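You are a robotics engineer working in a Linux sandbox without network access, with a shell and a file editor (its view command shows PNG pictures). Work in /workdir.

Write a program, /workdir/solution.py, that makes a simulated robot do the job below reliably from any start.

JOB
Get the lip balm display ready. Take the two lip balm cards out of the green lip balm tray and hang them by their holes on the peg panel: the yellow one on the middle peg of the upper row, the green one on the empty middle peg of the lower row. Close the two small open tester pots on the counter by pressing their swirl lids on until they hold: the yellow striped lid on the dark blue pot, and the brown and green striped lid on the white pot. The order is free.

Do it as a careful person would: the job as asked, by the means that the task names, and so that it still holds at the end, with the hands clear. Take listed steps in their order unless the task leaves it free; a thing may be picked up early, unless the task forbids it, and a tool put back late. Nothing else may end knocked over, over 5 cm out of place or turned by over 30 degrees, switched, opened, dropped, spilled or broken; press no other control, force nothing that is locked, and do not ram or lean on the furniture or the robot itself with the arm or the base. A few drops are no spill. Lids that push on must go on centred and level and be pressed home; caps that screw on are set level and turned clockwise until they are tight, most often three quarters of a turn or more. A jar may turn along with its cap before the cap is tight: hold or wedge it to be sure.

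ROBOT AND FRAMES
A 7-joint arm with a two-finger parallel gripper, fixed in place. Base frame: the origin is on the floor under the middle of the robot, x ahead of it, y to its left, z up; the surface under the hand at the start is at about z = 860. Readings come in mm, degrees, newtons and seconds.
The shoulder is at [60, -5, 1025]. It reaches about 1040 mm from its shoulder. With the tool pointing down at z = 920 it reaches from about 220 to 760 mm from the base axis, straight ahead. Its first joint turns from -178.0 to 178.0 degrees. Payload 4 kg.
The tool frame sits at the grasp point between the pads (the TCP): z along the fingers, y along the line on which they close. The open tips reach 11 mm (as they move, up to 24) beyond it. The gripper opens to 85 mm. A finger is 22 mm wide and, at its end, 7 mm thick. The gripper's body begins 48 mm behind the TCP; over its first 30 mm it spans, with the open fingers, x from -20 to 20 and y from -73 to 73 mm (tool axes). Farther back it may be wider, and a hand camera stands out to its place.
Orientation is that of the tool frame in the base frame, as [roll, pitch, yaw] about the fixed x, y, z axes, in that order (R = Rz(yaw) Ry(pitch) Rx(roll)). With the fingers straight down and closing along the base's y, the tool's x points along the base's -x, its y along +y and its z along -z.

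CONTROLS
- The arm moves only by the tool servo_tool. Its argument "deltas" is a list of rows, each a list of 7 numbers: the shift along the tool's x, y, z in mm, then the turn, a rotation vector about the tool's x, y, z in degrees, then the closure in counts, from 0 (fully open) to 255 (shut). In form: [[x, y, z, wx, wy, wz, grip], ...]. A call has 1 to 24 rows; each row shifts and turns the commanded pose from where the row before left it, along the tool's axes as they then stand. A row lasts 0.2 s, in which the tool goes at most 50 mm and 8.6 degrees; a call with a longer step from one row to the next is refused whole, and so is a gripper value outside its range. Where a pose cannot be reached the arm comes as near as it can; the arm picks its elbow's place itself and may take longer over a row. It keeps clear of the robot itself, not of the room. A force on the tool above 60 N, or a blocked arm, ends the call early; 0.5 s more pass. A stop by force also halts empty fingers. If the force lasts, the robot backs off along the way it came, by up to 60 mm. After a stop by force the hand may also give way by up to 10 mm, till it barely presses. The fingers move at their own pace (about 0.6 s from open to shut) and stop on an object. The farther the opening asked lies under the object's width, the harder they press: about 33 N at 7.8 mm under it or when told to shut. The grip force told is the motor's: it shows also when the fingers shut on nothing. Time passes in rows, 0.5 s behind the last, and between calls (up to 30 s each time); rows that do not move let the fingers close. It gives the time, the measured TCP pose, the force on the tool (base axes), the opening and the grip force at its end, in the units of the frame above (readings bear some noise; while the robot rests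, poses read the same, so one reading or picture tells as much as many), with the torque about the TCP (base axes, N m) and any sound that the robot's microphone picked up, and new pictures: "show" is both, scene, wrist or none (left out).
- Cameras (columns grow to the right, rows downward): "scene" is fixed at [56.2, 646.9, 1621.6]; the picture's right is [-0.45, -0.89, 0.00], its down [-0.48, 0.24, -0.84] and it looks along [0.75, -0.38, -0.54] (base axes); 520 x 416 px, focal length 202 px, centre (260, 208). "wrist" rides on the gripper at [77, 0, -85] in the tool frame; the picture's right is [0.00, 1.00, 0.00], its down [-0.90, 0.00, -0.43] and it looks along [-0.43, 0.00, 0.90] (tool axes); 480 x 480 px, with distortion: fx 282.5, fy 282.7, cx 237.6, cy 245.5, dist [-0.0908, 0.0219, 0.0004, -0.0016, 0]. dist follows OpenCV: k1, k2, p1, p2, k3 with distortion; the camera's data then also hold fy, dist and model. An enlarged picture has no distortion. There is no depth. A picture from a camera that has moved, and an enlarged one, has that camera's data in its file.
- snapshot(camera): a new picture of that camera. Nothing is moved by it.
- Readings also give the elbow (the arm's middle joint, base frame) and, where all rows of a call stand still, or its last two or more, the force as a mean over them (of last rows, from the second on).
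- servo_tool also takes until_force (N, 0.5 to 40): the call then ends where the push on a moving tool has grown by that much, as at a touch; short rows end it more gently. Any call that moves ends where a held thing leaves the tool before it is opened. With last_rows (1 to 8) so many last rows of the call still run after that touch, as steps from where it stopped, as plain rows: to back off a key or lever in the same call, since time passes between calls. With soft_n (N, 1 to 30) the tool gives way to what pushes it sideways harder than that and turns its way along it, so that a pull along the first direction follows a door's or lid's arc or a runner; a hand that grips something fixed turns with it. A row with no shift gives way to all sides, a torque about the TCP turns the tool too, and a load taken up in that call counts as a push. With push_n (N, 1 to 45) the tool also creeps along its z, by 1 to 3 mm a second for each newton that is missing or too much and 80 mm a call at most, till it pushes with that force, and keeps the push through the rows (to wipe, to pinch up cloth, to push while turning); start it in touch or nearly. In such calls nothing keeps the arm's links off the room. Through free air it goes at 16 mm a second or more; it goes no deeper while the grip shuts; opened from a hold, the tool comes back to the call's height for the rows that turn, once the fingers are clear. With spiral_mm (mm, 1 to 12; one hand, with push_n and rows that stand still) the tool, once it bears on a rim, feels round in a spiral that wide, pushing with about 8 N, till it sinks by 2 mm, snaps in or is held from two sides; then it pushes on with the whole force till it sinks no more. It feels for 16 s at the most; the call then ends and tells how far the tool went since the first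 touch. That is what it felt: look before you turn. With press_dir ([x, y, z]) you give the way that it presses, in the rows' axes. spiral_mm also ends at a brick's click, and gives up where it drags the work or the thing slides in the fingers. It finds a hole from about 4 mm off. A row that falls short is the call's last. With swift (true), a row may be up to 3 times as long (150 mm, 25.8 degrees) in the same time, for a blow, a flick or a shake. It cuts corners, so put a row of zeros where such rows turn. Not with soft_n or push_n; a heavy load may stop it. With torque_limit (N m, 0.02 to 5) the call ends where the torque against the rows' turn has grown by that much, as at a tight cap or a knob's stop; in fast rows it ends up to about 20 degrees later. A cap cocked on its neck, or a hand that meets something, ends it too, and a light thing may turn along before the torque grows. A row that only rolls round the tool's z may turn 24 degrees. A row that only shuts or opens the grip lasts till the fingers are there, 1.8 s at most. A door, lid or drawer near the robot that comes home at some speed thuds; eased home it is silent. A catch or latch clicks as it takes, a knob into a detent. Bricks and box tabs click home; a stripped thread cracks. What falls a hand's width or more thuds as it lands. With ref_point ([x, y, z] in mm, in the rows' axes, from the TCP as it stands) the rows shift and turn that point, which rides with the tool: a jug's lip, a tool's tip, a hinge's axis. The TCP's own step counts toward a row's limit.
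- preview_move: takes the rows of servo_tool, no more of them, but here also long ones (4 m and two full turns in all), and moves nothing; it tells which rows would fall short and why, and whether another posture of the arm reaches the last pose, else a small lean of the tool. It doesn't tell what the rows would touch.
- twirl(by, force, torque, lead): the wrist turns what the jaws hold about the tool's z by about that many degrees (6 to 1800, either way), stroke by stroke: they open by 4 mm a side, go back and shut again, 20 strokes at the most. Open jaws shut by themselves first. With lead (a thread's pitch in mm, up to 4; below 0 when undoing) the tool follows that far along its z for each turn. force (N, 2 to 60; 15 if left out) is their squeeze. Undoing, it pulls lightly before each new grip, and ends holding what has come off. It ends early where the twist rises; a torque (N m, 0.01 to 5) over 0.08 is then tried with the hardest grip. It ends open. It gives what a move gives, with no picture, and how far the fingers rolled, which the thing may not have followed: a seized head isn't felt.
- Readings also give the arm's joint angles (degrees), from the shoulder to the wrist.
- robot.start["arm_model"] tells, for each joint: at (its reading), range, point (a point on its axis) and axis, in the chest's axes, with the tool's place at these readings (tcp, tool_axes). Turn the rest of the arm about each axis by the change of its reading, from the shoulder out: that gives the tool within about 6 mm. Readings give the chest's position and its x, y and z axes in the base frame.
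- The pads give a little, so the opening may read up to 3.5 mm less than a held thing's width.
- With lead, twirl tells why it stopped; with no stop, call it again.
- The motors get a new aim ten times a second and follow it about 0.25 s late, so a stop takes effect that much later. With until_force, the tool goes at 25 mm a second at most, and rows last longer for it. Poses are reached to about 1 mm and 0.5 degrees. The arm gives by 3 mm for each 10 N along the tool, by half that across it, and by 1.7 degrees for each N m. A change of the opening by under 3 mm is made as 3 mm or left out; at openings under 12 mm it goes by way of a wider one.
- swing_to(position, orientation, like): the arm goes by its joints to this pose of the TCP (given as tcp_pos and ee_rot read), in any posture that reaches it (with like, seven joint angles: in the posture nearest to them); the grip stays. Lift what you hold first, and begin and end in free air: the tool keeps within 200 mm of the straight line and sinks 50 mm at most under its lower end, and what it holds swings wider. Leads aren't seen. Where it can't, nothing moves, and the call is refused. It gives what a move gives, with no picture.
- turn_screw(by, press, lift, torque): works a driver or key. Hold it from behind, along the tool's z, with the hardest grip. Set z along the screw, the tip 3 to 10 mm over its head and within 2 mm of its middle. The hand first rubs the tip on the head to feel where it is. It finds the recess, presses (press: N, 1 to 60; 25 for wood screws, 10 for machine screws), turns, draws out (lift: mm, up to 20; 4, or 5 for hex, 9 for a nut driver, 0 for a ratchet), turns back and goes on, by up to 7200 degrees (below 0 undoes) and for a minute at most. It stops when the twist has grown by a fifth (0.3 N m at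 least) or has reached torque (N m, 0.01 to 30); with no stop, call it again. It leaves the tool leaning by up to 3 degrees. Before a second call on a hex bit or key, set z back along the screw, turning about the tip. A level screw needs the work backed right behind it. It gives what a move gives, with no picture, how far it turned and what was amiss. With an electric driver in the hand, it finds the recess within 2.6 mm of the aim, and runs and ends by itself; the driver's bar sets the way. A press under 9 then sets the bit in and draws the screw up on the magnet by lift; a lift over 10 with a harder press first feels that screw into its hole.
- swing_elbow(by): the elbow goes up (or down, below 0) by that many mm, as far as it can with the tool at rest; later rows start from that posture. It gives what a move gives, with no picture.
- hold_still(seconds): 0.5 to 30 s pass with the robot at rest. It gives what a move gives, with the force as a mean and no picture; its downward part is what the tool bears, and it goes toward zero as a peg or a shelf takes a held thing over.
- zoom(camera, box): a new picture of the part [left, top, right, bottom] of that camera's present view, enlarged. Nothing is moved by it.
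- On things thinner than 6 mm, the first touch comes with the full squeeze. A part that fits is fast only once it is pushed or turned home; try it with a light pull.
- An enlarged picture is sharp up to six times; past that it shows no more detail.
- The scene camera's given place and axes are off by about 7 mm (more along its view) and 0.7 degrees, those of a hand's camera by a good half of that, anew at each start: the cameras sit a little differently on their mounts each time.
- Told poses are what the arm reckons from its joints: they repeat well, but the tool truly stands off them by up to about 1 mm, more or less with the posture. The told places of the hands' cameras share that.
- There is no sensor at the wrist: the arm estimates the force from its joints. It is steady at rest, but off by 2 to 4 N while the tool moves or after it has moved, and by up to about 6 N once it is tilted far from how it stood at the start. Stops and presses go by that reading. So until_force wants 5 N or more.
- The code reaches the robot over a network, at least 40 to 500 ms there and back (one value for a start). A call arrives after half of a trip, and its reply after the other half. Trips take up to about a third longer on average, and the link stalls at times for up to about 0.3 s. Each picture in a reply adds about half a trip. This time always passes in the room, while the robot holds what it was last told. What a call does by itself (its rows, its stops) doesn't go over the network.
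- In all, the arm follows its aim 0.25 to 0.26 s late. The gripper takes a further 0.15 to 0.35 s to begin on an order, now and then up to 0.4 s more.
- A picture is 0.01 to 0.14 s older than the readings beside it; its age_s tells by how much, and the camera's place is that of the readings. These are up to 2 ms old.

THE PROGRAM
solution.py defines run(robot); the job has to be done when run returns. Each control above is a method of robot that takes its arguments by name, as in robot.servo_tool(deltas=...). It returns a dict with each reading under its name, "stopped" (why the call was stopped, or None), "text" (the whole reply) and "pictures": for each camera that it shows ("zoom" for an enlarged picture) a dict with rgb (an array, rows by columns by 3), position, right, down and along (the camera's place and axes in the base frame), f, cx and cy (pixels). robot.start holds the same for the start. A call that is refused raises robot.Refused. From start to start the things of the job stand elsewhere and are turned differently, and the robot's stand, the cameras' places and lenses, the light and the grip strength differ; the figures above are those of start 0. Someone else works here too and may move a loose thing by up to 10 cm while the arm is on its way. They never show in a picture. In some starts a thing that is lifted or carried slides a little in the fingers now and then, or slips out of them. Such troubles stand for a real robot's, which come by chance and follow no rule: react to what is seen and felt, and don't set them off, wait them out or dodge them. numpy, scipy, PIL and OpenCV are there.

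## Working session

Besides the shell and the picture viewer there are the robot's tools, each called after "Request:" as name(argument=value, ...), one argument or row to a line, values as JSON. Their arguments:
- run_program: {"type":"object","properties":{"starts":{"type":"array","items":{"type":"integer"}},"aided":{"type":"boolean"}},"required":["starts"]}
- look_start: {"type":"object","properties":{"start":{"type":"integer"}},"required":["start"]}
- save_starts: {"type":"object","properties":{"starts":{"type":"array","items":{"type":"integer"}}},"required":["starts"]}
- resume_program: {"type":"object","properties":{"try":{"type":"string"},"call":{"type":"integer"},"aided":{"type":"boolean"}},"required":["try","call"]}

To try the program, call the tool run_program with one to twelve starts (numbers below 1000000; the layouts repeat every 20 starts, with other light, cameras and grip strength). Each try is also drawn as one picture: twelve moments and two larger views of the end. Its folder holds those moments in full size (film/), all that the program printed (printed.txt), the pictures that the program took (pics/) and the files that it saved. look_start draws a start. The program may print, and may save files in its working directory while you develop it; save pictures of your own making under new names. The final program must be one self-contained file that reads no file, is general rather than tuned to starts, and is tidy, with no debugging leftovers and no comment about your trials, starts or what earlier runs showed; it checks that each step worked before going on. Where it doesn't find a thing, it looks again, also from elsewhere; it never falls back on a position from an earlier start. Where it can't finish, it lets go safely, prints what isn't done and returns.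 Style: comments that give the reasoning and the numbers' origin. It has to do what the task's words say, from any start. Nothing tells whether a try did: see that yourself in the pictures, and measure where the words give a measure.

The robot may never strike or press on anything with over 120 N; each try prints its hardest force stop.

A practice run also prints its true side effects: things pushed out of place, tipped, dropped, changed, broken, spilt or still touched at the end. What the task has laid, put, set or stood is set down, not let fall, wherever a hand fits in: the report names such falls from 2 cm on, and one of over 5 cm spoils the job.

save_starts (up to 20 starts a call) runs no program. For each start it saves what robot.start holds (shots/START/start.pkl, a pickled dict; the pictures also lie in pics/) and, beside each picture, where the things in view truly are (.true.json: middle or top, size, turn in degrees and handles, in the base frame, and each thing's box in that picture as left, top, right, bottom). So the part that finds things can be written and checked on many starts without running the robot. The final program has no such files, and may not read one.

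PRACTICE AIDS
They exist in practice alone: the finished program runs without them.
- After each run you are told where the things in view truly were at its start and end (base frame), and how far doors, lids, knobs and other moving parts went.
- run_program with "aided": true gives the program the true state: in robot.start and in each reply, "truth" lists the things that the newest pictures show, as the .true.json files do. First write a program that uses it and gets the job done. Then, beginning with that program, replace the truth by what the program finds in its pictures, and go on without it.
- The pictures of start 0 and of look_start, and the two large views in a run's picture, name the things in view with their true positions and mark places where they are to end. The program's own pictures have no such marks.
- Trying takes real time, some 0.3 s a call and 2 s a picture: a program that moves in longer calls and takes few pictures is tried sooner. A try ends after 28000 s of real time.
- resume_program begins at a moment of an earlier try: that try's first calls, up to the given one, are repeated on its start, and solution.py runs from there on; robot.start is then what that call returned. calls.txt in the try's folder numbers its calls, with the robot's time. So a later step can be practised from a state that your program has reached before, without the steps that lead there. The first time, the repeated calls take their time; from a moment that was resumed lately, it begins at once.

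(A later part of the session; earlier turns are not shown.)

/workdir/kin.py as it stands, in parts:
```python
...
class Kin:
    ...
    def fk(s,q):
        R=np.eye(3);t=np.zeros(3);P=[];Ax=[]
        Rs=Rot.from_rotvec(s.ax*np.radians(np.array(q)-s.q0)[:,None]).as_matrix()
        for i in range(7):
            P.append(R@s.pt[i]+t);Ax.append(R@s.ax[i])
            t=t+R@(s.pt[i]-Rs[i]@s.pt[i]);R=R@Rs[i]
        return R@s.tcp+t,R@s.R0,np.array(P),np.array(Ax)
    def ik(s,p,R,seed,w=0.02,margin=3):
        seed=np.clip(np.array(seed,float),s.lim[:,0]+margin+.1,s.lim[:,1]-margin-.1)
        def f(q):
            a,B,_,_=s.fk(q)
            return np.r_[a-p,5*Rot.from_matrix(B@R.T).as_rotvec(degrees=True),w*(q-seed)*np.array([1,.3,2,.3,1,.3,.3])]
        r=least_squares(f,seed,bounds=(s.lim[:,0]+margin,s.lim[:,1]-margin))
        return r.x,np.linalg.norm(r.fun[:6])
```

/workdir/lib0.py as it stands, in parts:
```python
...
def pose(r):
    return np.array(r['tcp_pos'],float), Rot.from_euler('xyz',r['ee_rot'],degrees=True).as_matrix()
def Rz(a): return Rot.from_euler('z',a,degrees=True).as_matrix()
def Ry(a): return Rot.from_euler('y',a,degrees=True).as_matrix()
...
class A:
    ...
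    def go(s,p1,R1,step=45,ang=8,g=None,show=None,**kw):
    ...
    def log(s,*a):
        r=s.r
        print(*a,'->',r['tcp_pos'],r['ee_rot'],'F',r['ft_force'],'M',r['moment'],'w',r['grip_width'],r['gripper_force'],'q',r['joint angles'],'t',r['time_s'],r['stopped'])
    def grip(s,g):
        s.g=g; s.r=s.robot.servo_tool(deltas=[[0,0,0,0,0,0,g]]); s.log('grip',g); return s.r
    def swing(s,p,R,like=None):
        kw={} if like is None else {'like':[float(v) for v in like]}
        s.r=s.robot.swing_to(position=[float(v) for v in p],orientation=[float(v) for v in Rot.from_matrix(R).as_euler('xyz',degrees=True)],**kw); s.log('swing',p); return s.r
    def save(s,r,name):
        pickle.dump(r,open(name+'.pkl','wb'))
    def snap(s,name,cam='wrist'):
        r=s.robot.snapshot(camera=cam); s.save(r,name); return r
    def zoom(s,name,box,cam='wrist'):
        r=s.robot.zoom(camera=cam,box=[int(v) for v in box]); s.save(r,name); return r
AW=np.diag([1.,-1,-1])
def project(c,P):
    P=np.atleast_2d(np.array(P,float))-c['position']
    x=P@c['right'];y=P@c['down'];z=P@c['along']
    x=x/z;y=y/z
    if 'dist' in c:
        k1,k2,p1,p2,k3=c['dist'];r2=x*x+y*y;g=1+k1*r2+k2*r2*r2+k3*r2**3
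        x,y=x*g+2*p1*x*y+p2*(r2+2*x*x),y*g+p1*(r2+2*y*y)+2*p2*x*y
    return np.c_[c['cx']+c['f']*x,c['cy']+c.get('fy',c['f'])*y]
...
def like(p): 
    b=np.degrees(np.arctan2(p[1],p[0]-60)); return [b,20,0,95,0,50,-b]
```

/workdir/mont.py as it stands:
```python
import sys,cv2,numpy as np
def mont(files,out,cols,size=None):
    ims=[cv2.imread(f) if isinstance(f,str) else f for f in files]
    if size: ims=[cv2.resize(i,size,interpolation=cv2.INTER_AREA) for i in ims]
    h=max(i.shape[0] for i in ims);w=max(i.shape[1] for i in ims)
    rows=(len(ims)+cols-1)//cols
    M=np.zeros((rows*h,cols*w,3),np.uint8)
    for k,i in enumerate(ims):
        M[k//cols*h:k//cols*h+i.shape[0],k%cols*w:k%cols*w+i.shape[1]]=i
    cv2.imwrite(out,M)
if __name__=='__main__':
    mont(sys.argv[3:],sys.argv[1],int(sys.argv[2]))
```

View /workdir/v/a.png

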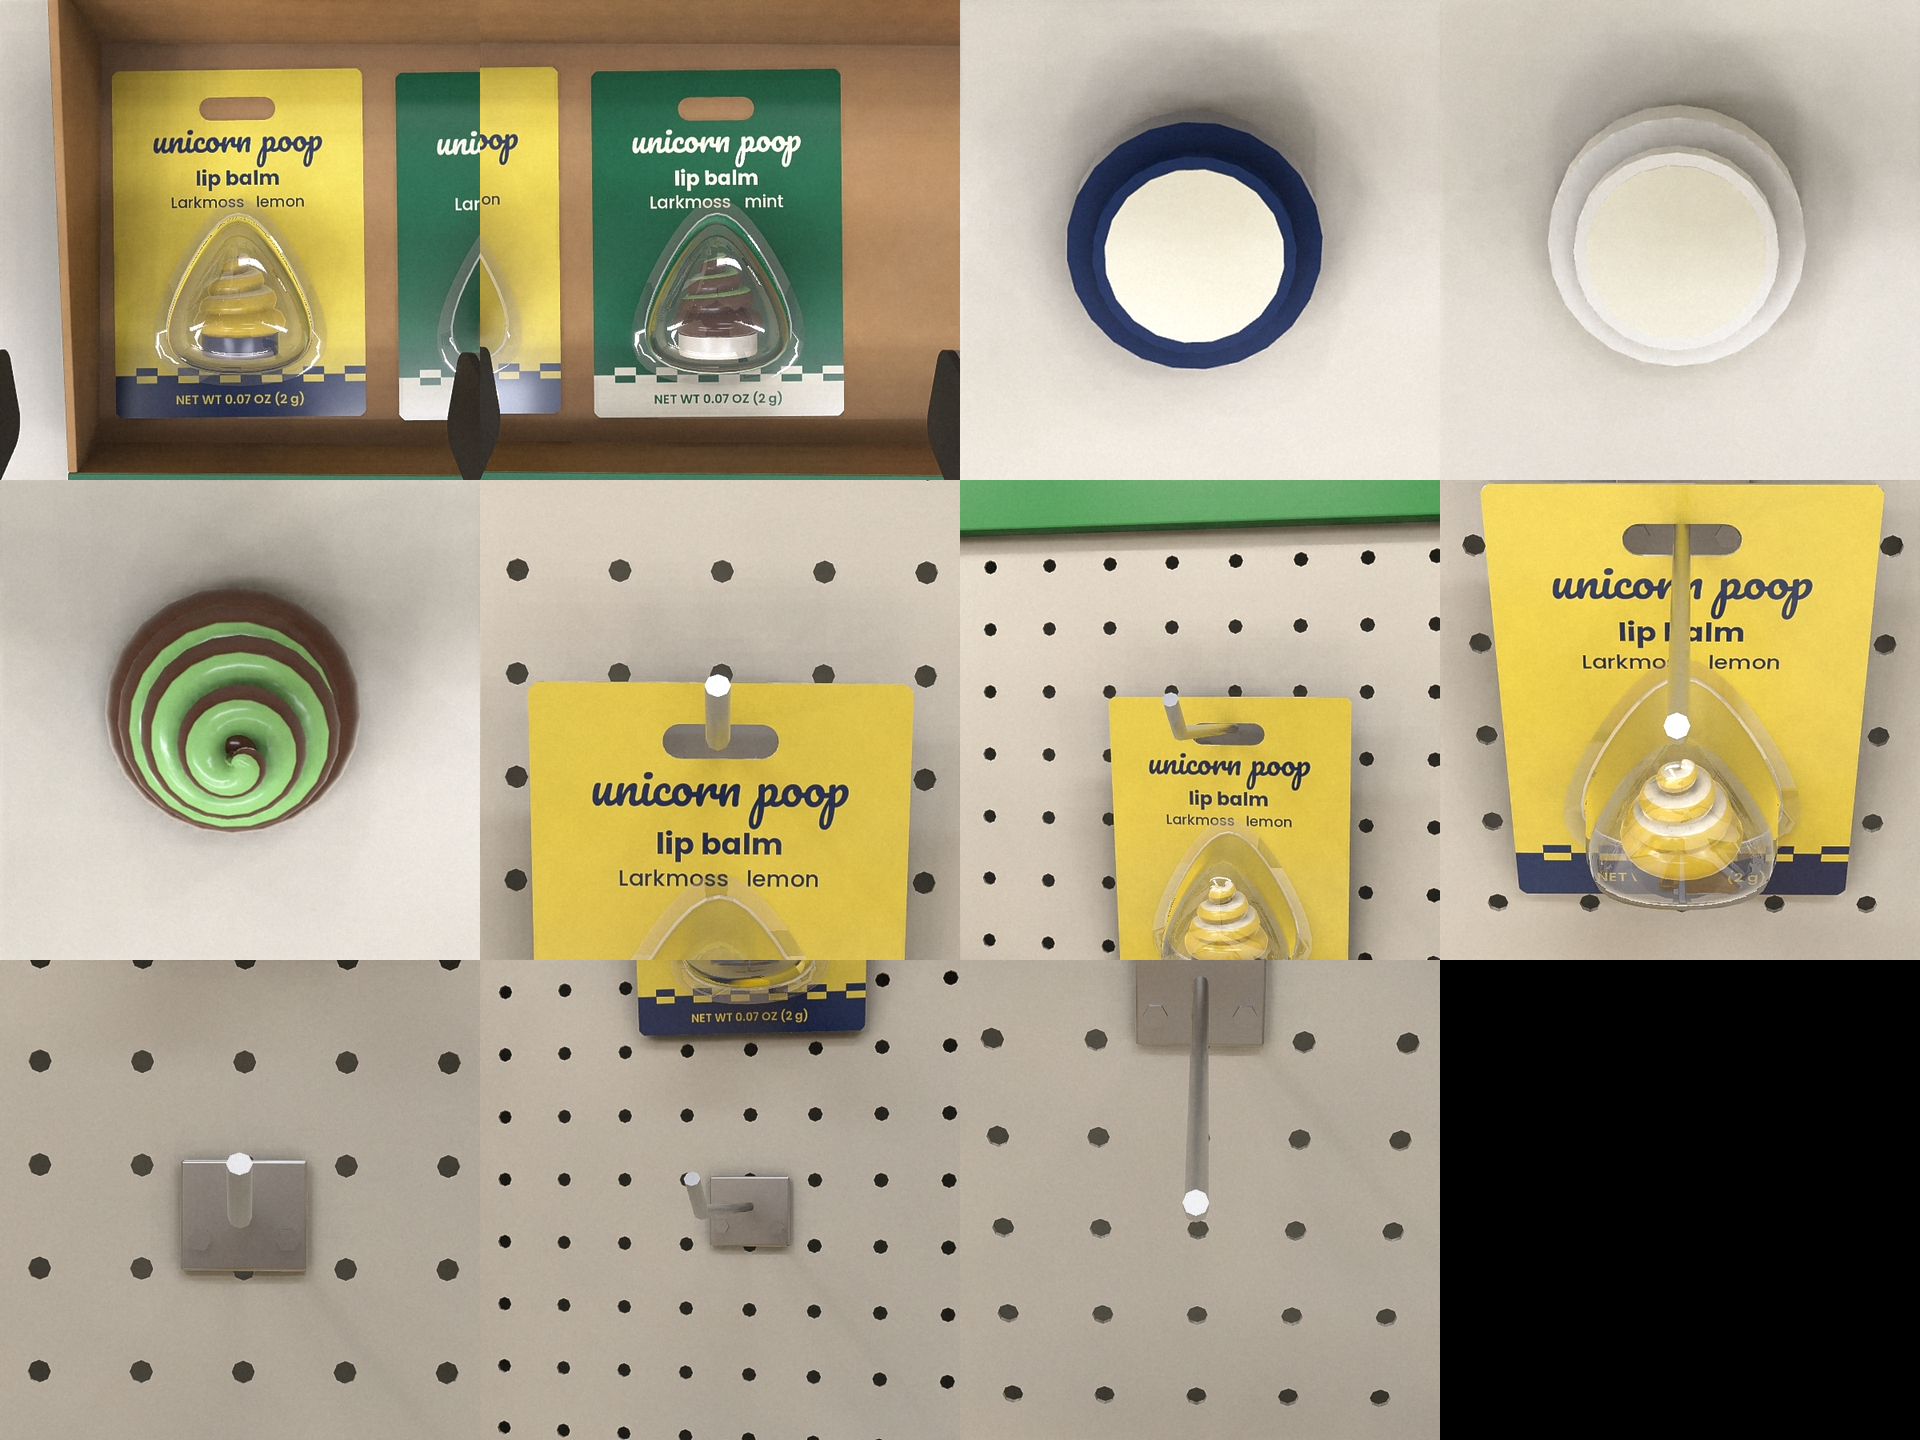

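```bash
cd /workdir; cat > dev.py <<'E'
import pickle,numpy as np,cv2,json,glob
from lib0 import *
np.set_printoptions(precision=2,suppress=True,linewidth=200)
def L(run,n):
    d=glob.glob(f'runs/{run}_*')[0]
    r=pickle.load(open(f'{d}/{n}.pkl','rb')); return list(r['pictures'].values())[-1]
def LR(run,n):
    d=glob.glob(f'runs/{run}_*')[0]
    return pickle.load(open(f'{d}/{n}.pkl','rb'))
def ray(c,u,v):
    d=c['along']+c['right']*(u-c['cx'])/c['f']+c['down']*(v-c['cy'])/c['f']; return d/np.linalg.norm(d)
def tri(obs):
    A=np.zeros((3,3));b=np.zeros(3)
    for c,u,v in obs:
        d=ray(c,u,v);M=np.eye(3)-np.outer(d,d);A+=M;b+=M@c['position']
    X=np.linalg.solve(A,b);return X,[project(c,X)[0]-[u,v] for c,u,v in obs]
E
python3 - <<'E'
from dev import *
c=[L('004',n) for n in ('up0','up1','up2','lo0','lo1','lo2')]
print(tri([(c[0],237,206),(c[1],210,219),(c[2],237,245)]))
print(tri([(c[3],239,204),(c[4],212,219),(c[5],236,242)]))
print('bend',tri([(c[3],240,257),(c[4],220,253)]))
print('hole a',tri([(c[3],346,309),(c[4],334,286),(c[5],343,82)]))
print('hole b',tri([(c[3],141,309),(c[4],207,283),(c[5],136,79)]))
print('root',tri([(c[4],270,247),(c[5],240,22)]))
print(c[0]['f'],c[0]['cx'],c[0]['cy'])
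E
cat kin.py lib0.py > solution.py; cat >> solution.py <<'E'
def run(robot):
    a=A(robot);K=Kin(robot.start)
    a.swing([400,100,1120],AW,like([400,100]))
    for g in (70,140,200,255,0,70):
        a.grip(g); a.zoom('g%d'%g,[120,200,360,440])
    R=Rz(1)@AW
    G=np.array([490,385,0])+R@[-35,0,0]
    a.go(G+[0,0,960],R,show='wrist')
    a.go(G+[0,0,887],R,step=15,until_force=8,show='both')
    a.zoom('pre',[0,0,480,480])
    a.grip(255); a.snap('held')
    a.go(G+[0,0,1000],R,step=20,show='both'); a.save(a.r,'lift'); print(a.r['truth'])
    R=Ry(-90)@AW; p=np.array([600,160,1290])
    q,e=K.ik(p,R,[30,0,0,118,-50,-45,45]); print(q,e)
    a.swing(p,R,q); r=a.snap('up');print(r['truth'])
    r=a.snap('ups','scene')
    u,v=project(r['pictures']['scene'],p+[20,0,20])[0]
    a.zoom('upz',[u-43,v-35,u+43,v+35],'scene')
E
```

```text
(array([ 798.91,  160.64, 1367.28]), [array([-0.24,  0.38]), array([-0.46, -0.07]), array([ 0.95, -0.31])])
(array([ 797.53,  160.6 , 1187.37]), [array([-1.13, -0.62]), array([-0.51,  0.54]), array([ 1.72, -0.3 ])])
bend (array([ 808.57,  160.4 , 1179.77]), [array([-0.12, -0.21]), array([0.01, 0.12])])
hole a (array([ 930.11,  136.19, 1165.31]), [array([-1.  ,  0.25]), array([-0.68,  0.06]), array([ 1.86, -0.36])])
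hole b (array([ 931.07,  184.59, 1165.67]), [array([ 0.4, -1.2]), array([-1.08,  1.06]), array([ 1.1 , -0.61])])
root (array([ 929.76,  160.24, 1179.76]), [array([-1.04,  0.32]), array([ 1.59, -0.59])])
1347.0 247.3 252.1
```

Request:
run_program(
  starts=[0],
  aided=true,
)

```text
start 0: the program crashed; ended at 27 s after 20 calls; force stops 0; side effects: balm is still touched; picture: runs/005_start0/film.png
truly, at the start (base frame, mm): lemon lip balm middle [490.0, 385.0, 880.0], turned -89.0 degrees; upper middle peg top [868.0, 160.0, 1360.0], turned -90.0 degrees; mint lip balm middle [490.0, 283.0, 880.0], turned -89.0 degrees; lower middle peg top [845.0, 160.0, 1180.0], turned -90.0 degrees; lemon lip balm tester middle [348.0, 312.0, 866.0], turned -24.0 degrees; mint lip balm tester middle [265.0, 88.0, 866.0], turned -31.0 degrees; price checker switch middle [456.0, -112.0, 899.0], turned to 12.0 degrees (shut -12.0, open 12.0); void key middle [456.0, -190.0, 898.0], slid to -0.0 (shut 0.0, open 3.0); clear key middle [456.0, -250.0, 898.0], slid to -0.0 (shut 0.0, open 3.0); mint swirl lid middle [310.0, 0.0, 873.0], turned -90.0 degrees; returns bin middle [720.0, 108.0, 902.0], turned -90.0 degrees; mint lip balm middle [864.0, -60.0, 1307.0], turned -90.0 degrees; label printer lid middle [648.0, -450.0, 950.0], turned to -0.0 degrees (shut 0.0, open 110.0); lip balm tray middle [490.0, 278.0, 890.0], turned -90.0 degrees
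truly, at the end (base frame, mm): lemon lip balm middle [489.0, 385.0, 992.0], turned -90.0 degrees; upper middle peg top [868.0, 160.0, 1360.0], turned -90.0 degrees; mint lip balm middle [490.0, 283.0, 880.0], turned -89.0 degrees; lower middle peg top [845.0, 160.0, 1180.0], turned -90.0 degrees; lemon lip balm tester middle [348.0, 312.0, 866.0], turned -24.0 degrees; mint lip balm tester middle [265.0, 88.0, 866.0], turned -31.0 degrees; lip balm tray middle [490.0, 278.0, 890.0], turned -90.0 degrees; lemon swirl lid middle [310.0, 380.0, 873.0], turned -90.0 degrees; top stock chest drawer middle [494.0, 290.0, 744.0], slid to 0.0 (shut 0.0, open 615.0); memo pad middle [610.0, 625.0, 926.0], turned -90.0 degrees; memo pad middle [623.0, 621.0, 926.0], turned -90.0 degrees; memo pad middle [636.0, 625.0, 926.0], turned -90.0 degrees; memo pad middle [649.0, 621.0, 926.0], turned -90.0 degrees; memo pad box middle [623.0, 638.0, 916.0], turned -90.0 degrees; memo pad middle [662.0, 625.0, 926.0], turned -90.0 degrees; sealed pencil tin middle [627.0, 621.0, 1185.0], turned -96.0 degrees
truly, parts that move: price checker switch turns from -12 (shut) to 12 (open) degrees: 12 at the start, 12 to 12 on the way, 12 at the end; void key slides from 0 (shut) to 3 (open) mm: -0 at the start, -0 to -0 on the way, -0 at the end; clear key slides from 0 (shut) to 3 (open) mm: -0 at the start, -0 to -0 on the way, -0 at the end; label printer lid turns from 0 (shut) to 110 (open) degrees: -0 at the start, -0 to -0 on the way, -0 at the end; top stock chest drawer slides from 0 (shut) to 615 (open) mm: 0 at the start, 0 to 0 on the way, 0 at the end; second stock chest drawer slides from 0 (shut) to 615 (open) mm: 0 at the start, 0 to 0 on the way, 0 at the end
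t': 0, 'foot_top_z': [860.0, 887.0]}, {'name': 'top stock chest drawer', 'centre': [494.0, 290.0, 744.0], 'handles': [[182.0, 290.0, 761.0]], 'moves': 'slides', 'axis': [-1.0, 0.0, 0.0], 'now': 0.0, 'shut_open': [0.0, 615.0]}, {'name': 'memo pad', 'centre': [610.0, 625.0, 926.0], 'size': [80.0, 125.0, 12.0], 'yaw': -90.0, 'tilt': 80, 'foot_top_z': [863.0, 988.0]}, {'name': 'memo pad', 'centre': [623.0, 621.0, 926.0], 'size': [80.0, 125.0, 12.0], 'yaw': -90.0, 'tilt': 80, 'foot_top_z': [863.0, 988.0]}, {'name': 'memo pad', 'centre': [636.0, 625.0, 926.0], 'size': [80.0, 125.0, 12.0], 'yaw': -90.0, 'tilt': 81, 'foot_top_z': [863.0, 988.0]}, {'name': 'memo pad', 'centre': [649.0, 621.0, 926.0], 'size': [80.0, 125.0, 12.0], 'yaw': -90.0, 'tilt': 81, 'foot_top_z': [863.0, 988.0]}, {'name': 'memo pad box', 'centre': [623.0, 638.0, 916.0], 'size': [160.0, 109.0, 112.0], 'yaw': -90.0, 'tilt': 0, 'foot_top_z': [860.0, 972.0]}, {'name': 'memo pad', 'centre': [662.0, 625.0, 926.0], 'size': [80.0, 125.0, 12.0], 'yaw': -90.0, 'tilt': 82, 'foot_top_z': [863.0, 988.0]}, {'name': 'sealed pencil tin', 'centre': [627.0, 621.0, 1185.0], 'size': [72.0, 192.0, 23.0], 'yaw': -96.0, 'tilt': 1, 'foot_top_z': [1173.0, 1197.0]}]
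[ 33.6453476    1.04884994  -0.88898993 118.70664786 -54.19235172
 -44.34670235  44.77584439] 0.0013198969344293706
Traceback (most recent call last):
  File "solution.py", line 101, in run
    a.swing(p,R,q); r=a.snap('up');print(r['truth'])
    ~~~~~~~^^^^^^^
  File "solution.py", line 62, in swing
    s.r=s.robot.swing_to(position=[float(v) for v in p],orientation=[float(v) for v in Rot.from_matrix(R).as_euler('xyz',degrees=True)],**kw); s.log('swing',p); return s.r
        ~~~~~~~~~~~~~~~~^^^^^^^^^^^^^^^^^^^^^^^^^^^^^^^^^^^^^^^^^^^^^^^^^^^^^^^^^^^^^^^^^^^^^^^^^^^^^^^^^^^^^^^^^^^^^^^^^^^^^^^^^^^^^^^^^^^^^
Refused: it found no way there; nothing moved
```

```bash
cd /workdir; cut -c1-260 runs/005_start0/printed.txt | head -12; ls runs/005_start0/pics/*.png; python3 mont.py v/a.png 4 $(ls runs/005_start0/pics/*.png | grep -v 000_ | grep -v scene)
```

```text
swing [400, 100, 1120] -> [400.2, 100.0, 1119.9] [-180.0, 0.0, 0.0] F [0.0, 2.9, 0.5] M [-0.38, 0.05, -0.08] w 85.1 0.0 q [12.3, 5.7, -4.4, 86.9, 0.5, 87.4, -16.7] t 8.2 None
grip 70 -> [400.2, 100.0, 1119.9] [-180.0, 0.0, 0.0] F [0.0, 2.9, 0.5] M [-0.36, 0.05, -0.08] w 62.4 0.0 q [12.3, 5.7, -4.4, 86.9, 0.5, 87.4, -16.7] t 9.6 None
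grip 140 -> [400.2, 100.0, 1119.9] [-180.0, 0.0, 0.0] F [-0.1, 2.8, 0.5] M [-0.36, 0.05, -0.08] w 38.4 0.0 q [12.3, 5.7, -4.4, 86.9, 0.5, 87.4, -16.7] t 10.8 None
grip 200 -> [400.2, 100.0, 1119.9] [-180.0, 0.0, 0.0] F [0.0, 2.9, 0.5] M [-0.36, 0.05, -0.08] w 18.5 0.0 q [12.3, 5.7, -4.4, 86.9, 0.5, 87.4, -16.7] t 12.0 None
grip 255 -> [400.2, 100.0, 1119.9] [-180.0, 0.0, 0.0] F [-0.1, 2.9, 0.4] M [-0.37, 0.05, -0.09] w 0.0 24.6 q [12.3, 5.7, -4.4, 86.9, 0.5, 87.4, -16.7] t 13.3 None
grip 0 -> [400.2, 100.0, 1119.9] [-180.0, 0.0, 0.0] F [0.0, 2.9, 0.5] M [-0.37, 0.05, -0.08] w 85.1 0.1 q [12.3, 5.7, -4.4, 86.9, 0.5, 87.4, -16.7] t 14.9 None
grip 70 -> [400.2, 100.0, 1119.9] [-180.0, 0.0, 0.0] F [-0.1, 2.8, 0.4] M [-0.36, 0.05, -0.09] w 62.4 0.1 q [12.3, 5.7, -4.4, 86.9, 0.5, 87.4, -16.7] t 16.1 None
go [455.00533067 384.38916577 960.        ] -> [455.1, 383.9, 960.4] [180.0, 0.1, 0.8] F [-0.5, 0.7, 0.5] M [-0.09, 0.05, -0.04] w 62.4 0.0 q [40.9, 36.9, -5.7, 70.3, 3.5, 73.0, -45.7] t 19.1 None
go [455.00533067 384.38916577 887.        ] -> [455.2, 384.8, 886.8] [180.0, 0.1, 1.3] F [-1.2, -0.1, 1.4] M [0.04, -0.11, 0.01] w 62.4 0.1 q [41.0, 40.9, -5.5, 77.1, 3.9, 62.2, -45.7] t 23.4 None
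grip 255 -> [455.4, 384.9, 887.1] [-179.9, 0.0, 1.3] F [-0.6, 0.4, 3.6] M [-0.06, -0.07, 0.06] w 44.5 29.2 q [41.0, 40.9, -5.5, 77.2, 4.0, 62.1, -45.7] t 25.2 None
go [ 455.00533067  384.38916577 1000.        ] -> [454.0, 384.2, 999.5] [-179.8, 0.0, 0.8] F [0.3, 1.8, 1.7] M [-0.26, 0.1, -0.08] w 44.5 29.3 q [41.2, 35.2, -5.5, 66.0, 3.1, 78.8, -45.5] t 27.0 None
[{'name': 'lemon lip balm', 'centre': [489.0, 385.0, 992.0], 'size': [90.0, 125.0, 33.0], 'yaw': -90.0, 'tilt': 0, 'foot_top_z': [975.0, 1009.0]}, {'name': 'upper middle peg', 'top': [868.0, 160.0, 1360.0], 'size': [6.0, 136.0], 'yaw': -90.0}, {'name': 'mint l
runs/005_start0/pics/000_scene.png
runs/005_start0/pics/000_wrist.png
runs/005_start0/pics/004_zoom.png
runs/005_start0/pics/006_zoom.png
runs/005_start0/pics/008_zoom.png
runs/005_start0/pics/011_zoom.png
runs/005_start0/pics/013_zoom.png
runs/005_start0/pics/015_zoom.png
runs/005_start0/pics/016_wrist.png
runs/005_start0/pics/018_scene.png
runs/005_start0/pics/018_wrist.png
runs/005_start0/pics/019_zoom.png
runs/005_start0/pics/021_wrist.png
runs/005_start0/pics/022_scene.png
runs/005_start0/pics/022_wrist.png
```

View /workdir/v/a.png

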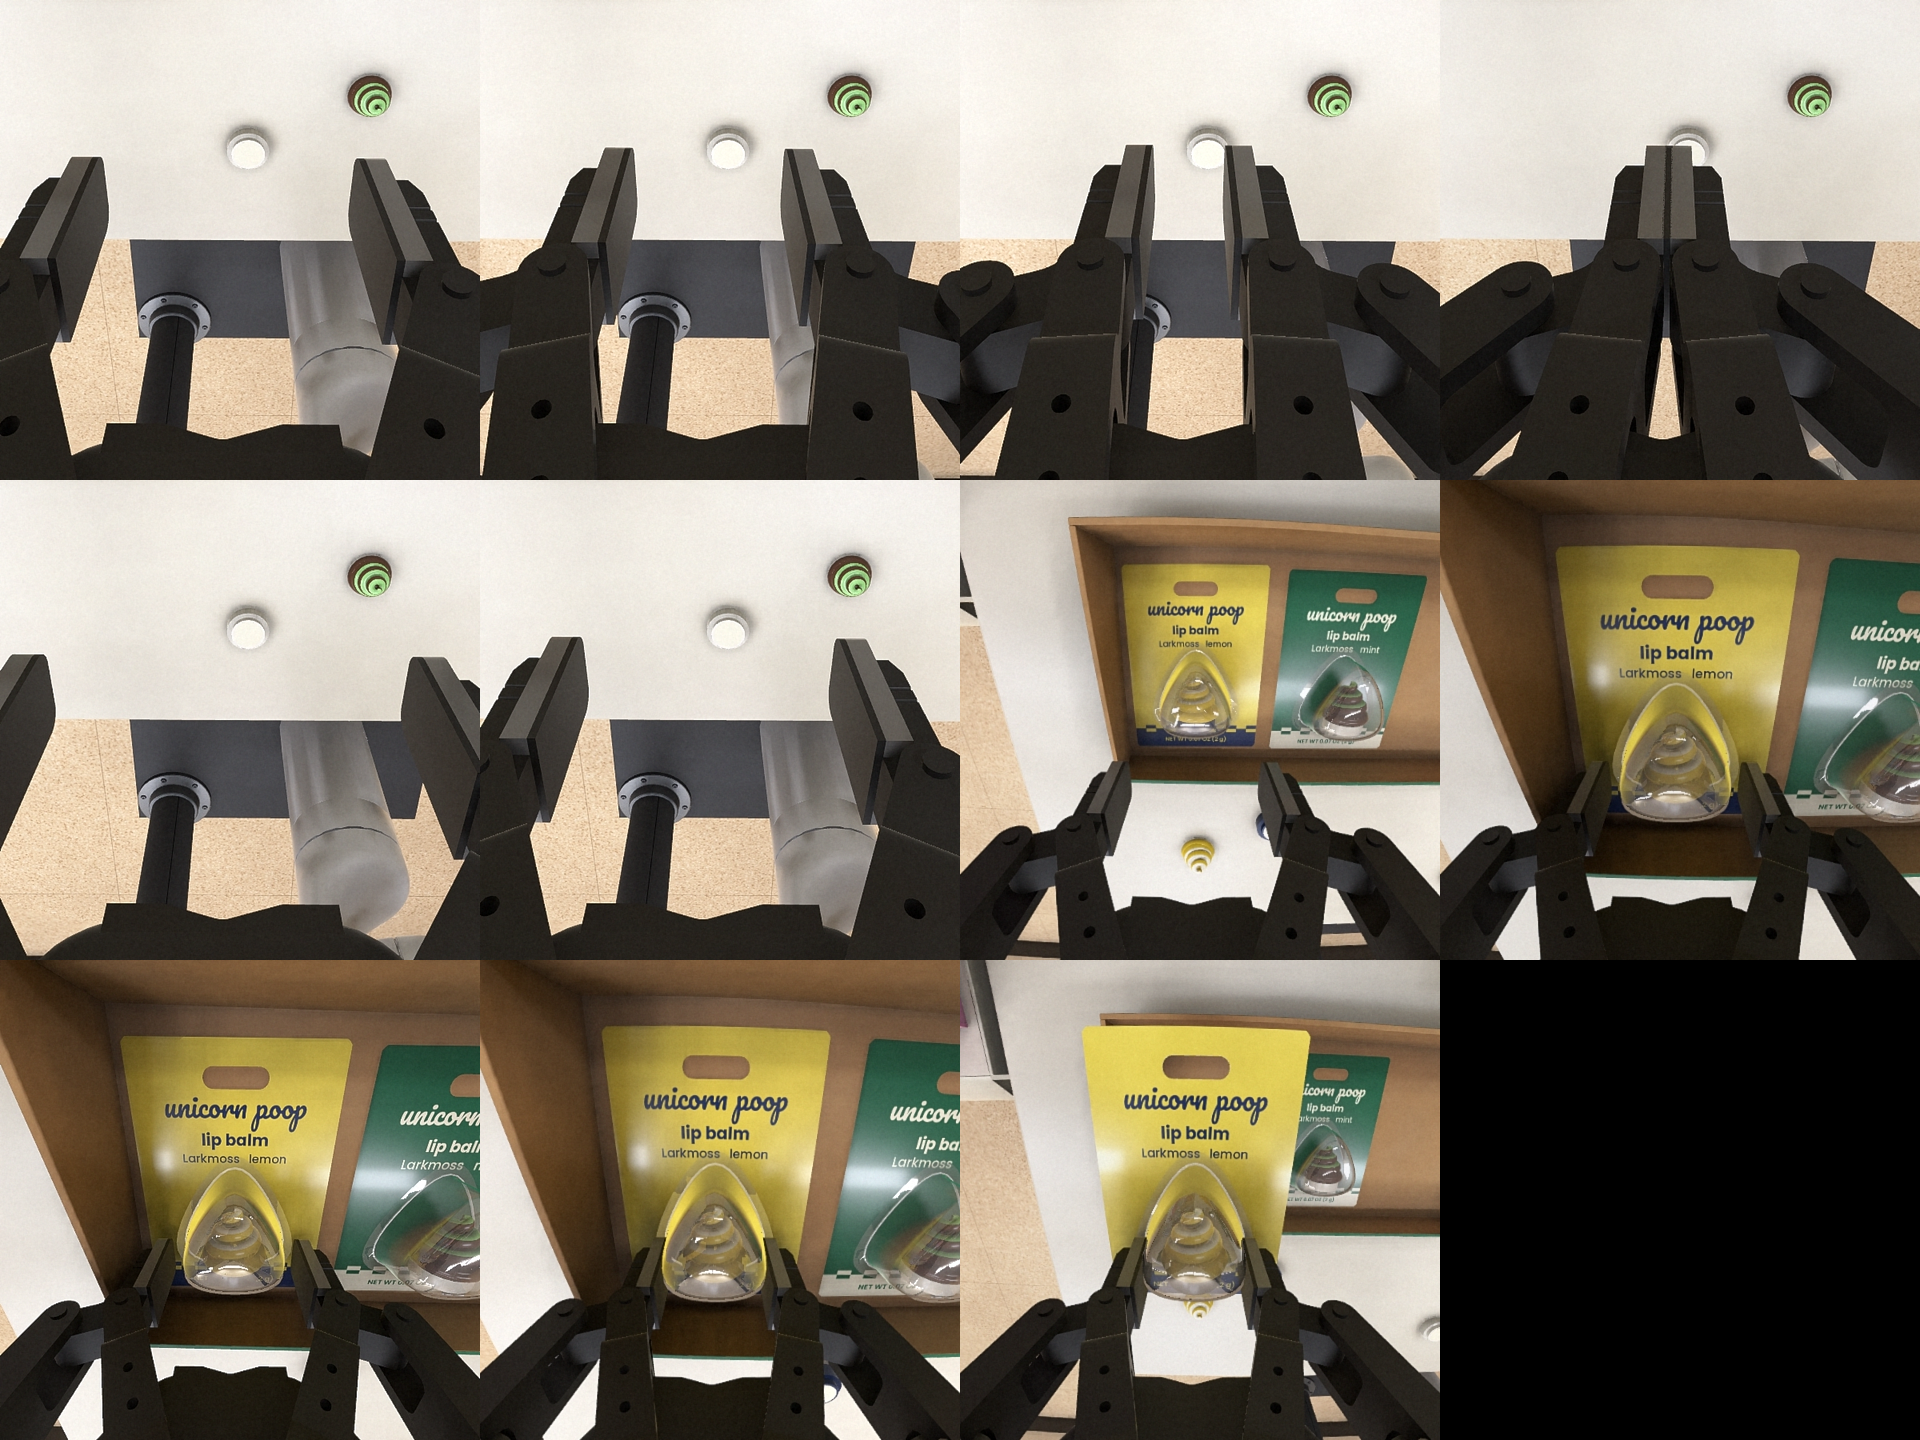

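```bash
cd /workdir; python3 - <<'E'
from dev import *
from kin import Kin
s=pickle.load(open('shots/0/start.pkl','rb'));K=Kin(s)
q0=np.array([41.2,35.2,-5.5,66,3.1,78.8,-45.5]);q1=np.array([33.6,1,-0.9,118.7,-54,-44,45])
for t in np.linspace(0,1,11):
    p,R,P,_=K.fk(q0+t*(q1-q0));print(p,R[:,2],R[:,0])
c=L('005','g70')
for u,v in ((175,315),(163,470)):
    d=ray(c,u,v);print([c['position']+d*(z-c['position'][2])/d[2] for z in (745,900)])
print(Rot.from_matrix(Ry(-90)@AW).as_euler('xyz',degrees=True))
E
```

```text
[454.05 384.17 999.71] [ 0.  0. -1.] [1.   0.01 0.  ]
[ 463.74  421.02 1009.84] [ 0.07  0.19 -0.98] [0.99 0.12 0.09]
[ 477.72  451.24 1030.53] [ 0.15  0.36 -0.92] [0.96 0.17 0.23]
[ 496.64  470.94 1060.  ] [ 0.26  0.49 -0.83] [0.91 0.17 0.39]
[ 520.02  476.68 1095.81] [ 0.38  0.59 -0.71] [0.83 0.13 0.55]
[ 546.17  465.86 1135.03] [ 0.52  0.62 -0.58] [0.72 0.05 0.69]
[ 572.31  436.98 1174.65] [ 0.66  0.61 -0.45] [ 0.58 -0.03  0.81]
[ 594.8   389.93 1211.86] [ 0.79  0.53 -0.32] [ 0.42 -0.09  0.9 ]
[ 609.52  326.13 1244.35] [ 0.9   0.39 -0.19] [ 0.26 -0.11  0.96]
[ 612.4   248.51 1270.53] [ 0.97  0.22 -0.09] [ 0.11 -0.08  0.99]
[ 599.92  161.39 1289.7 ] [ 1.    0.01 -0.  ] [0.   0.01 1.  ]
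[array([-39.62, 170.48, 745.  ]), array([134.24, 146.65, 900.  ])]
[array([-348.13,  202.62,  745.  ]), array([-70.25, 167.95, 900.  ])]
[180. -90.   0.]<sys>:0: UserWarning: Gimbal lock detected. Setting third angle to zero since it is not possible to uniquely determine all angles.
```

```bash
cd /workdir; cat >> lib0.py <<'E'
import warnings; warnings.simplefilter('ignore')
def hub(b,r,z,pitch):
    return np.array([60,0,0])+Rz(b)@[r,0,z], Rz(b)@Ry(-pitch)@AW
def swing_ik(a,K,p,R,fwd):
    b=np.degrees(np.arctan2(p[1],p[0]-60))
    q,e=K.ik(np.array(p,float),R,[b,10,0,110,0,-45 if fwd else 70,0]); print('ik',q.round(1),round(e,2))
    return a.swing(p,R,q)
def tr(r,name):
    return [(t['centre'],t['yaw'],t['tilt']) for t in r['truth'] if t['name']==name]
def scene_zoom(a,name,P,half=43):
    u,v=project(a.robot.start['pictures']['scene'],P)[0]
    return a.zoom(name,[u-half,v-half*.8,u+half,v+half*.8],'scene')
E
cat kin.py lib0.py > solution.py; cat >> solution.py <<'E'
def run(robot):
    a=A(robot);K=Kin(robot.start);a.g=255
    swing_ik(a,K,*hub(12,400,1100,0),False)
    swing_ik(a,K,*hub(12,560,1250,90),True)
    H=np.array([83.5,0,23.5])
    R=Ry(-90+15)@AW
    tip=np.array([798.5,160,1367.4]); ax=np.array([np.cos(np.radians(35)),0,-np.sin(np.radians(35))])
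    def at(P,R,**k): return a.go(P-R@H,R,**k)
    at(tip-[40,0,25],R,show='wrist'); r=a.zoom('h0',[160,0,320,160]); print(tr(r,'lemon lip balm'))
    a.r=robot.servo_tool(deltas=[[0,0,0,0,0,0,255]]*2); a.log('still')
    at(tip-[40,0,25],R);at(tip-[40,0,25],R)
    a.r=robot.servo_tool(deltas=[[0.5,0,0,0,0,0,255]]); a.log('+.5x')
    a.r=robot.servo_tool(deltas=[[0.5,0,0,0,0,0,255]]); a.log('+.5x')
    a.r=robot.servo_tool(deltas=[[-0.5,0,0,0,0,0,255]]); a.log('-.5x')
    a.r=robot.servo_tool(deltas=[[-0.5,0,0,0,0,0,255]]); a.log('-.5x')
    at(tip-8*ax,R,step=10);at(tip-8*ax,R); a.zoom('h1',[180,40,300,160])
    at(tip+2*ax,R,step=3); a.zoom('h2',[180,40,300,160])
    at(tip+13*ax,R,step=3); a.zoom('h3',[180,40,300,160]); scene_zoom(a,'s3',tip)
    R=Ry(-90)@AW
    at(np.array([850,160,1359.5]),R,step=6,ang=2); a.zoom('h4',[120,0,360,240]);scene_zoom(a,'s4',tip)
    a.grip(60); r=a.snap('rel'); print(tr(r,'lemon lip balm'))
    p,R=pose(a.r); a.go(p-[100,0,0],R,step=20,show='wrist'); print(tr(a.r,'lemon lip balm'));scene_zoom(a,'s5',tip)
E
```

```text
(no output)
```

Request:
resume_program(
  try="runs/005_start0",
  call=19,
  aided=true,
)

```text
start 0: the program ran to its end; ended at 56 s after 26 calls; force stops 0; side effects: none; picture: runs/006_start0/film.png
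truly, at the start (base frame, mm): lemon lip balm middle [490.0, 385.0, 880.0], turned -89.0 degrees; upper middle peg top [868.0, 160.0, 1360.0], turned -90.0 degrees; mint lip balm middle [490.0, 283.0, 880.0], turned -89.0 degrees; lower middle peg top [845.0, 160.0, 1180.0], turned -90.0 degrees; lemon lip balm tester middle [348.0, 312.0, 866.0], turned -24.0 degrees; mint lip balm tester middle [265.0, 88.0, 866.0], turned -31.0 degrees; price checker switch middle [456.0, -112.0, 899.0], turned to 12.0 degrees (shut -12.0, open 12.0); void key middle [456.0, -190.0, 898.0], slid to -0.0 (shut 0.0, open 3.0); clear key middle [456.0, -250.0, 898.0], slid to -0.0 (shut 0.0, open 3.0); mint swirl lid middle [310.0, 0.0, 873.0], turned -90.0 degrees; returns bin middle [720.0, 108.0, 902.0], turned -90.0 degrees; mint lip balm middle [864.0, -60.0, 1307.0], turned -90.0 degrees; label printer lid middle [648.0, -450.0, 950.0], turned to -0.0 degrees (shut 0.0, open 110.0); lip balm tray middle [490.0, 278.0, 890.0], turned -90.0 degrees
truly, at the end (base frame, mm): lemon lip balm middle [838.0, 160.0, 1307.0], turned -90.0 degrees; upper middle peg top [868.0, 160.0, 1360.0], turned -90.0 degrees; mint lip balm middle [490.0, 283.0, 880.0], turned -89.0 degrees; lower middle peg top [845.0, 160.0, 1180.0], turned -90.0 degrees; lemon lip balm tester middle [348.0, 312.0, 866.0], turned -24.0 degrees; mint lip balm tester middle [265.0, 88.0, 866.0], turned -31.0 degrees; lemon lip balm middle [910.0, 160.0, 1307.0], turned -90.0 degrees; mint lip balm middle [864.0, -60.0, 1307.0], turned -90.0 degrees; lemon lip balm middle [864.0, 380.0, 1307.0], turned -90.0 degrees; mint lip balm middle [910.0, -60.0, 1307.0], turned -90.0 degrees; lemon lip balm middle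 [910.0, 380.0, 1307.0], turned -90.0 degrees; lemon lip balm middle [864.0, 380.0, 1127.0], turned -90.0 degrees; lemon lip balm middle [910.0, 380.0, 1127.0], turned -90.0 degrees; returns bin middle [720.0, 108.0, 902.0], turned -90.0 degrees
truly, parts that move: price checker switch turns from -12 (shut) to 12 (open) degrees: 12 at the start, 12 to 12 on the way, 12 at the end; void key slides from 0 (shut) to 3 (open) mm: -0 at the start, -0 to -0 on the way, -0 at the end; clear key slides from 0 (shut) to 3 (open) mm: -0 at the start, -0 to -0 on the way, -0 at the end; label printer lid turns from 0 (shut) to 110 (open) degrees: -0 at the start, -0 to -0 on the way, -0 at the end; top stock chest drawer slides from 0 (shut) to 615 (open) mm: 0 at the start, 0 to 0 on the way, 0 at the end; second stock chest drawer slides from 0 (shut) to 615 (open) mm: 0 at the start, 0 to 0 on the way, 0 at the end
2 None
+.5x -> [714.5, 160.3, 1268.0] [-179.4, -74.6, -0.5] F [0.0, 2.1, -0.7] M [-0.1, -0.05, -0.48] w 44.5 28.9 q [27.6, 12.0, 4.4, 94.0, -92.8, -22.1, 85.4] t 43.0 None
+.5x -> [714.5, 160.3, 1268.1] [-179.4, -74.6, -0.5] F [-0.1, 2.1, -0.6] M [-0.1, -0.05, -0.49] w 44.5 29.6 q [27.6, 12.0, 4.4, 94.0, -92.8, -22.1, 85.4] t 43.7 None
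-.5x -> [714.5, 160.3, 1268.1] [-179.4, -74.6, -0.5] F [-0.1, 2.1, -0.6] M [-0.1, -0.04, -0.48] w 44.5 29.9 q [27.6, 12.0, 4.4, 94.0, -92.8, -22.1, 85.4] t 44.5 None
-.5x -> [714.5, 160.3, 1268.1] [-179.4, -74.6, -0.5] F [-0.1, 2.0, -0.7] M [-0.1, -0.06, -0.48] w 44.5 29.0 q [27.6, 12.0, 4.4, 94.0, -92.8, -22.1, 85.4] t 45.2 None
go [ 747.63613646  160.         1297.41605256] -> [747.2, 159.7, 1296.3] [179.6, -74.9, 0.4] F [-1.3, 2.1, -3.0] M [-0.08, -0.4, -0.55] w 44.5 30.2 q [23.7, 15.1, 1.9, 84.8, -106.2, -21.8, 101.0] t 46.8 None
go [ 747.63613646  160.         1297.41605256] -> [747.4, 159.6, 1298.0] [179.6, -75.0, 0.4] F [0.1, 1.5, -3.7] M [0.01, -0.5, -0.53] w 44.5 29.7 q [23.6, 15.1, 1.8, 84.6, -106.5, -21.9, 101.4] t 47.5 None
go [ 755.8276569   160.         1291.68028819] -> [756.7, 160.3, 1291.3] [179.5, -75.0, 0.5] F [-1.5, 2.2, -1.6] M [-0.15, -0.27, -0.48] w 44.5 29.2 q [23.5, 16.5, 2.3, 84.0, -105.4, -21.2, 100.1] t 49.0 None
go [ 764.83832939  160.         1285.37094739] -> [764.1, 159.9, 1285.8] [-178.7, -75.2, -1.3] F [-0.8, 3.0, -1.3] M [-0.17, -0.2, -0.66] w 44.5 29.8 q [23.7, 17.5, 3.2, 83.8, -103.3, -20.1, 97.3] t 50.4 None
go [ 826.5  160.  1276. ] -> [825.9, 160.2, 1276.2] [40.8, -89.7, 139.1] F [-1.3, 2.8, -3.9] M [0.05, -0.5, -0.66] w 44.5 29.7 q [19.0, 27.5, -0.4, 85.5, -41.8, -30.1, 38.2] t 53.4 None
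grip 60 -> [825.8, 160.4, 1276.0] [43.4, -89.7, 136.4] F [-1.4, 2.7, -3.7] M [0.05, -0.49, -0.67] w 65.2 0.1 q [19.0, 27.6, -0.4, 85.5, -41.8, -30.1, 38.2] t 54.7 None
[([838.0, 160.0, 1307.0], -90.0, 99), ([910.0, 160.0, 1307.0], -90.0, 101), ([864.0, 380.0, 1307.0], -90.0, 101), ([910.0, 380.0, 1307.0], -90.0, 101), ([864.0, 380.0, 1127.0], -90.0, 101), ([910.0, 380.0, 1127.0], -90.0, 101)]
go [ 725.8  160.4 1276. ] -> [726.1, 159.6, 1276.8] [39.6, -89.7, 140.3] F [-0.4, 2.4, -2.7] M [0.16, -0.47, -0.57] w 65.2 0.1 q [22.6, 16.2, -1.8, 103.1, -42.4, -37.8, 36.7] t 56.3 None
[([838.0, 160.0, 1307.0], -90.0, 100), ([910.0, 160.0, 1307.0], -90.0, 101), ([864.0, 380.0, 1307.0], -90.0, 101), ([910.0, 380.0, 1307.0], -90.0, 101), ([864.0, 380.0, 1127.0], -90.0, 101), ([910.0, 380.0, 1127.0], -90.0, 101)]
```

```bash
cd /workdir; cut -c1-230 runs/006_start0/printed.txt | head -10; python3 mont.py v/a.png 4 $(ls runs/006_start0/pics/*.png | grep -v 000_ | grep -v scene)
```

```text
ik [11.9 11.9  0.  83.1 -0.  85.   0.2] 0.0
swing [ 451.25904029   83.16467633 1100.        ] -> [450.9, 83.0, 1100.8] [180.0, -0.1, 11.9] F [0.2, 0.9, 0.5] M [-0.13, 0.01, -0.07] w 44.5 29.5 q [11.2, 11.8, -0.8, 83.1, 0.2, 85.0, -0.1] t 30.3 None
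ik [ 11.7   0.6   0.  127.9   0.5 -38.5  -0.4] 0.0
swing [ 607.76265641  116.43054686 1250.        ] -> [607.8, 116.0, 1250.4] [-5.4, -89.7, -162.6] F [-1.0, 2.9, -3.7] M [0.31, -0.42, -0.58] w 44.5 28.7 q [9.0, 0.8, -2.7, 128.0, 0.4, -39.1, -0.3] t 37.2 None
go [ 714.18935282  160.         1267.82744106] -> [714.4, 160.8, 1267.3] [179.6, -75.0, 0.4] F [-0.3, 2.3, -2.7] M [-0.05, -0.42, -0.59] w 44.5 28.9 q [27.8, 12.0, 4.6, 94.4, -90.6, -22.2, 83.4] t 39.6 None
[([731.0, 160.0, 1298.0], -90.0, 75), ([910.0, 160.0, 1307.0], -90.0, 101), ([864.0, 380.0, 1307.0], -90.0, 101), ([910.0, 380.0, 1307.0], -90.0, 101), ([864.0, 380.0, 1127.0], -90.0, 101), ([910.0, 380.0, 1127.0], -90.0, 101)]
still -> [714.4, 160.7, 1266.9] [179.7, -75.0, 0.3] F [-0.6, 2.5, -3.0] M [-0.08, -0.48, -0.62] w 44.5 29.8 q [27.9, 12.0, 4.6, 94.5, -90.3, -22.2, 83.0] t 40.7 None
go [ 714.18935282  160.         1267.82744106] -> [713.9, 159.6, 1268.1] [179.7, -75.0, 0.3] F [-1.6, 2.5, -2.6] M [-0.07, -0.43, -0.57] w 44.5 29.5 q [27.8, 11.9, 4.6, 94.5, -90.5, -22.2, 83.3] t 41.5 None
go [ 714.18935282  160.         1267.82744106] -> [714.5, 160.4, 1268.3] [-179.4, -74.6, -0.6] F [-0.2, 2.2, -0.7] M [-0.11, -0.05, -0.51] w 44.5 29.1 q [27.6, 12.0, 4.4, 93.9, -92.9, -22.1, 85.5] t 42.2 None
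+.5x -> [714.5, 160.3, 1268.0] [-179.4, -74.6, -0.5] F [0.0, 2.1, -0.7] M [-0.1, -0.05, -0.48] w 44.5 28.9 q [27.6, 12.0, 4.4, 94.0, -92.8, -22.1, 85.4] t 43.0 None
```

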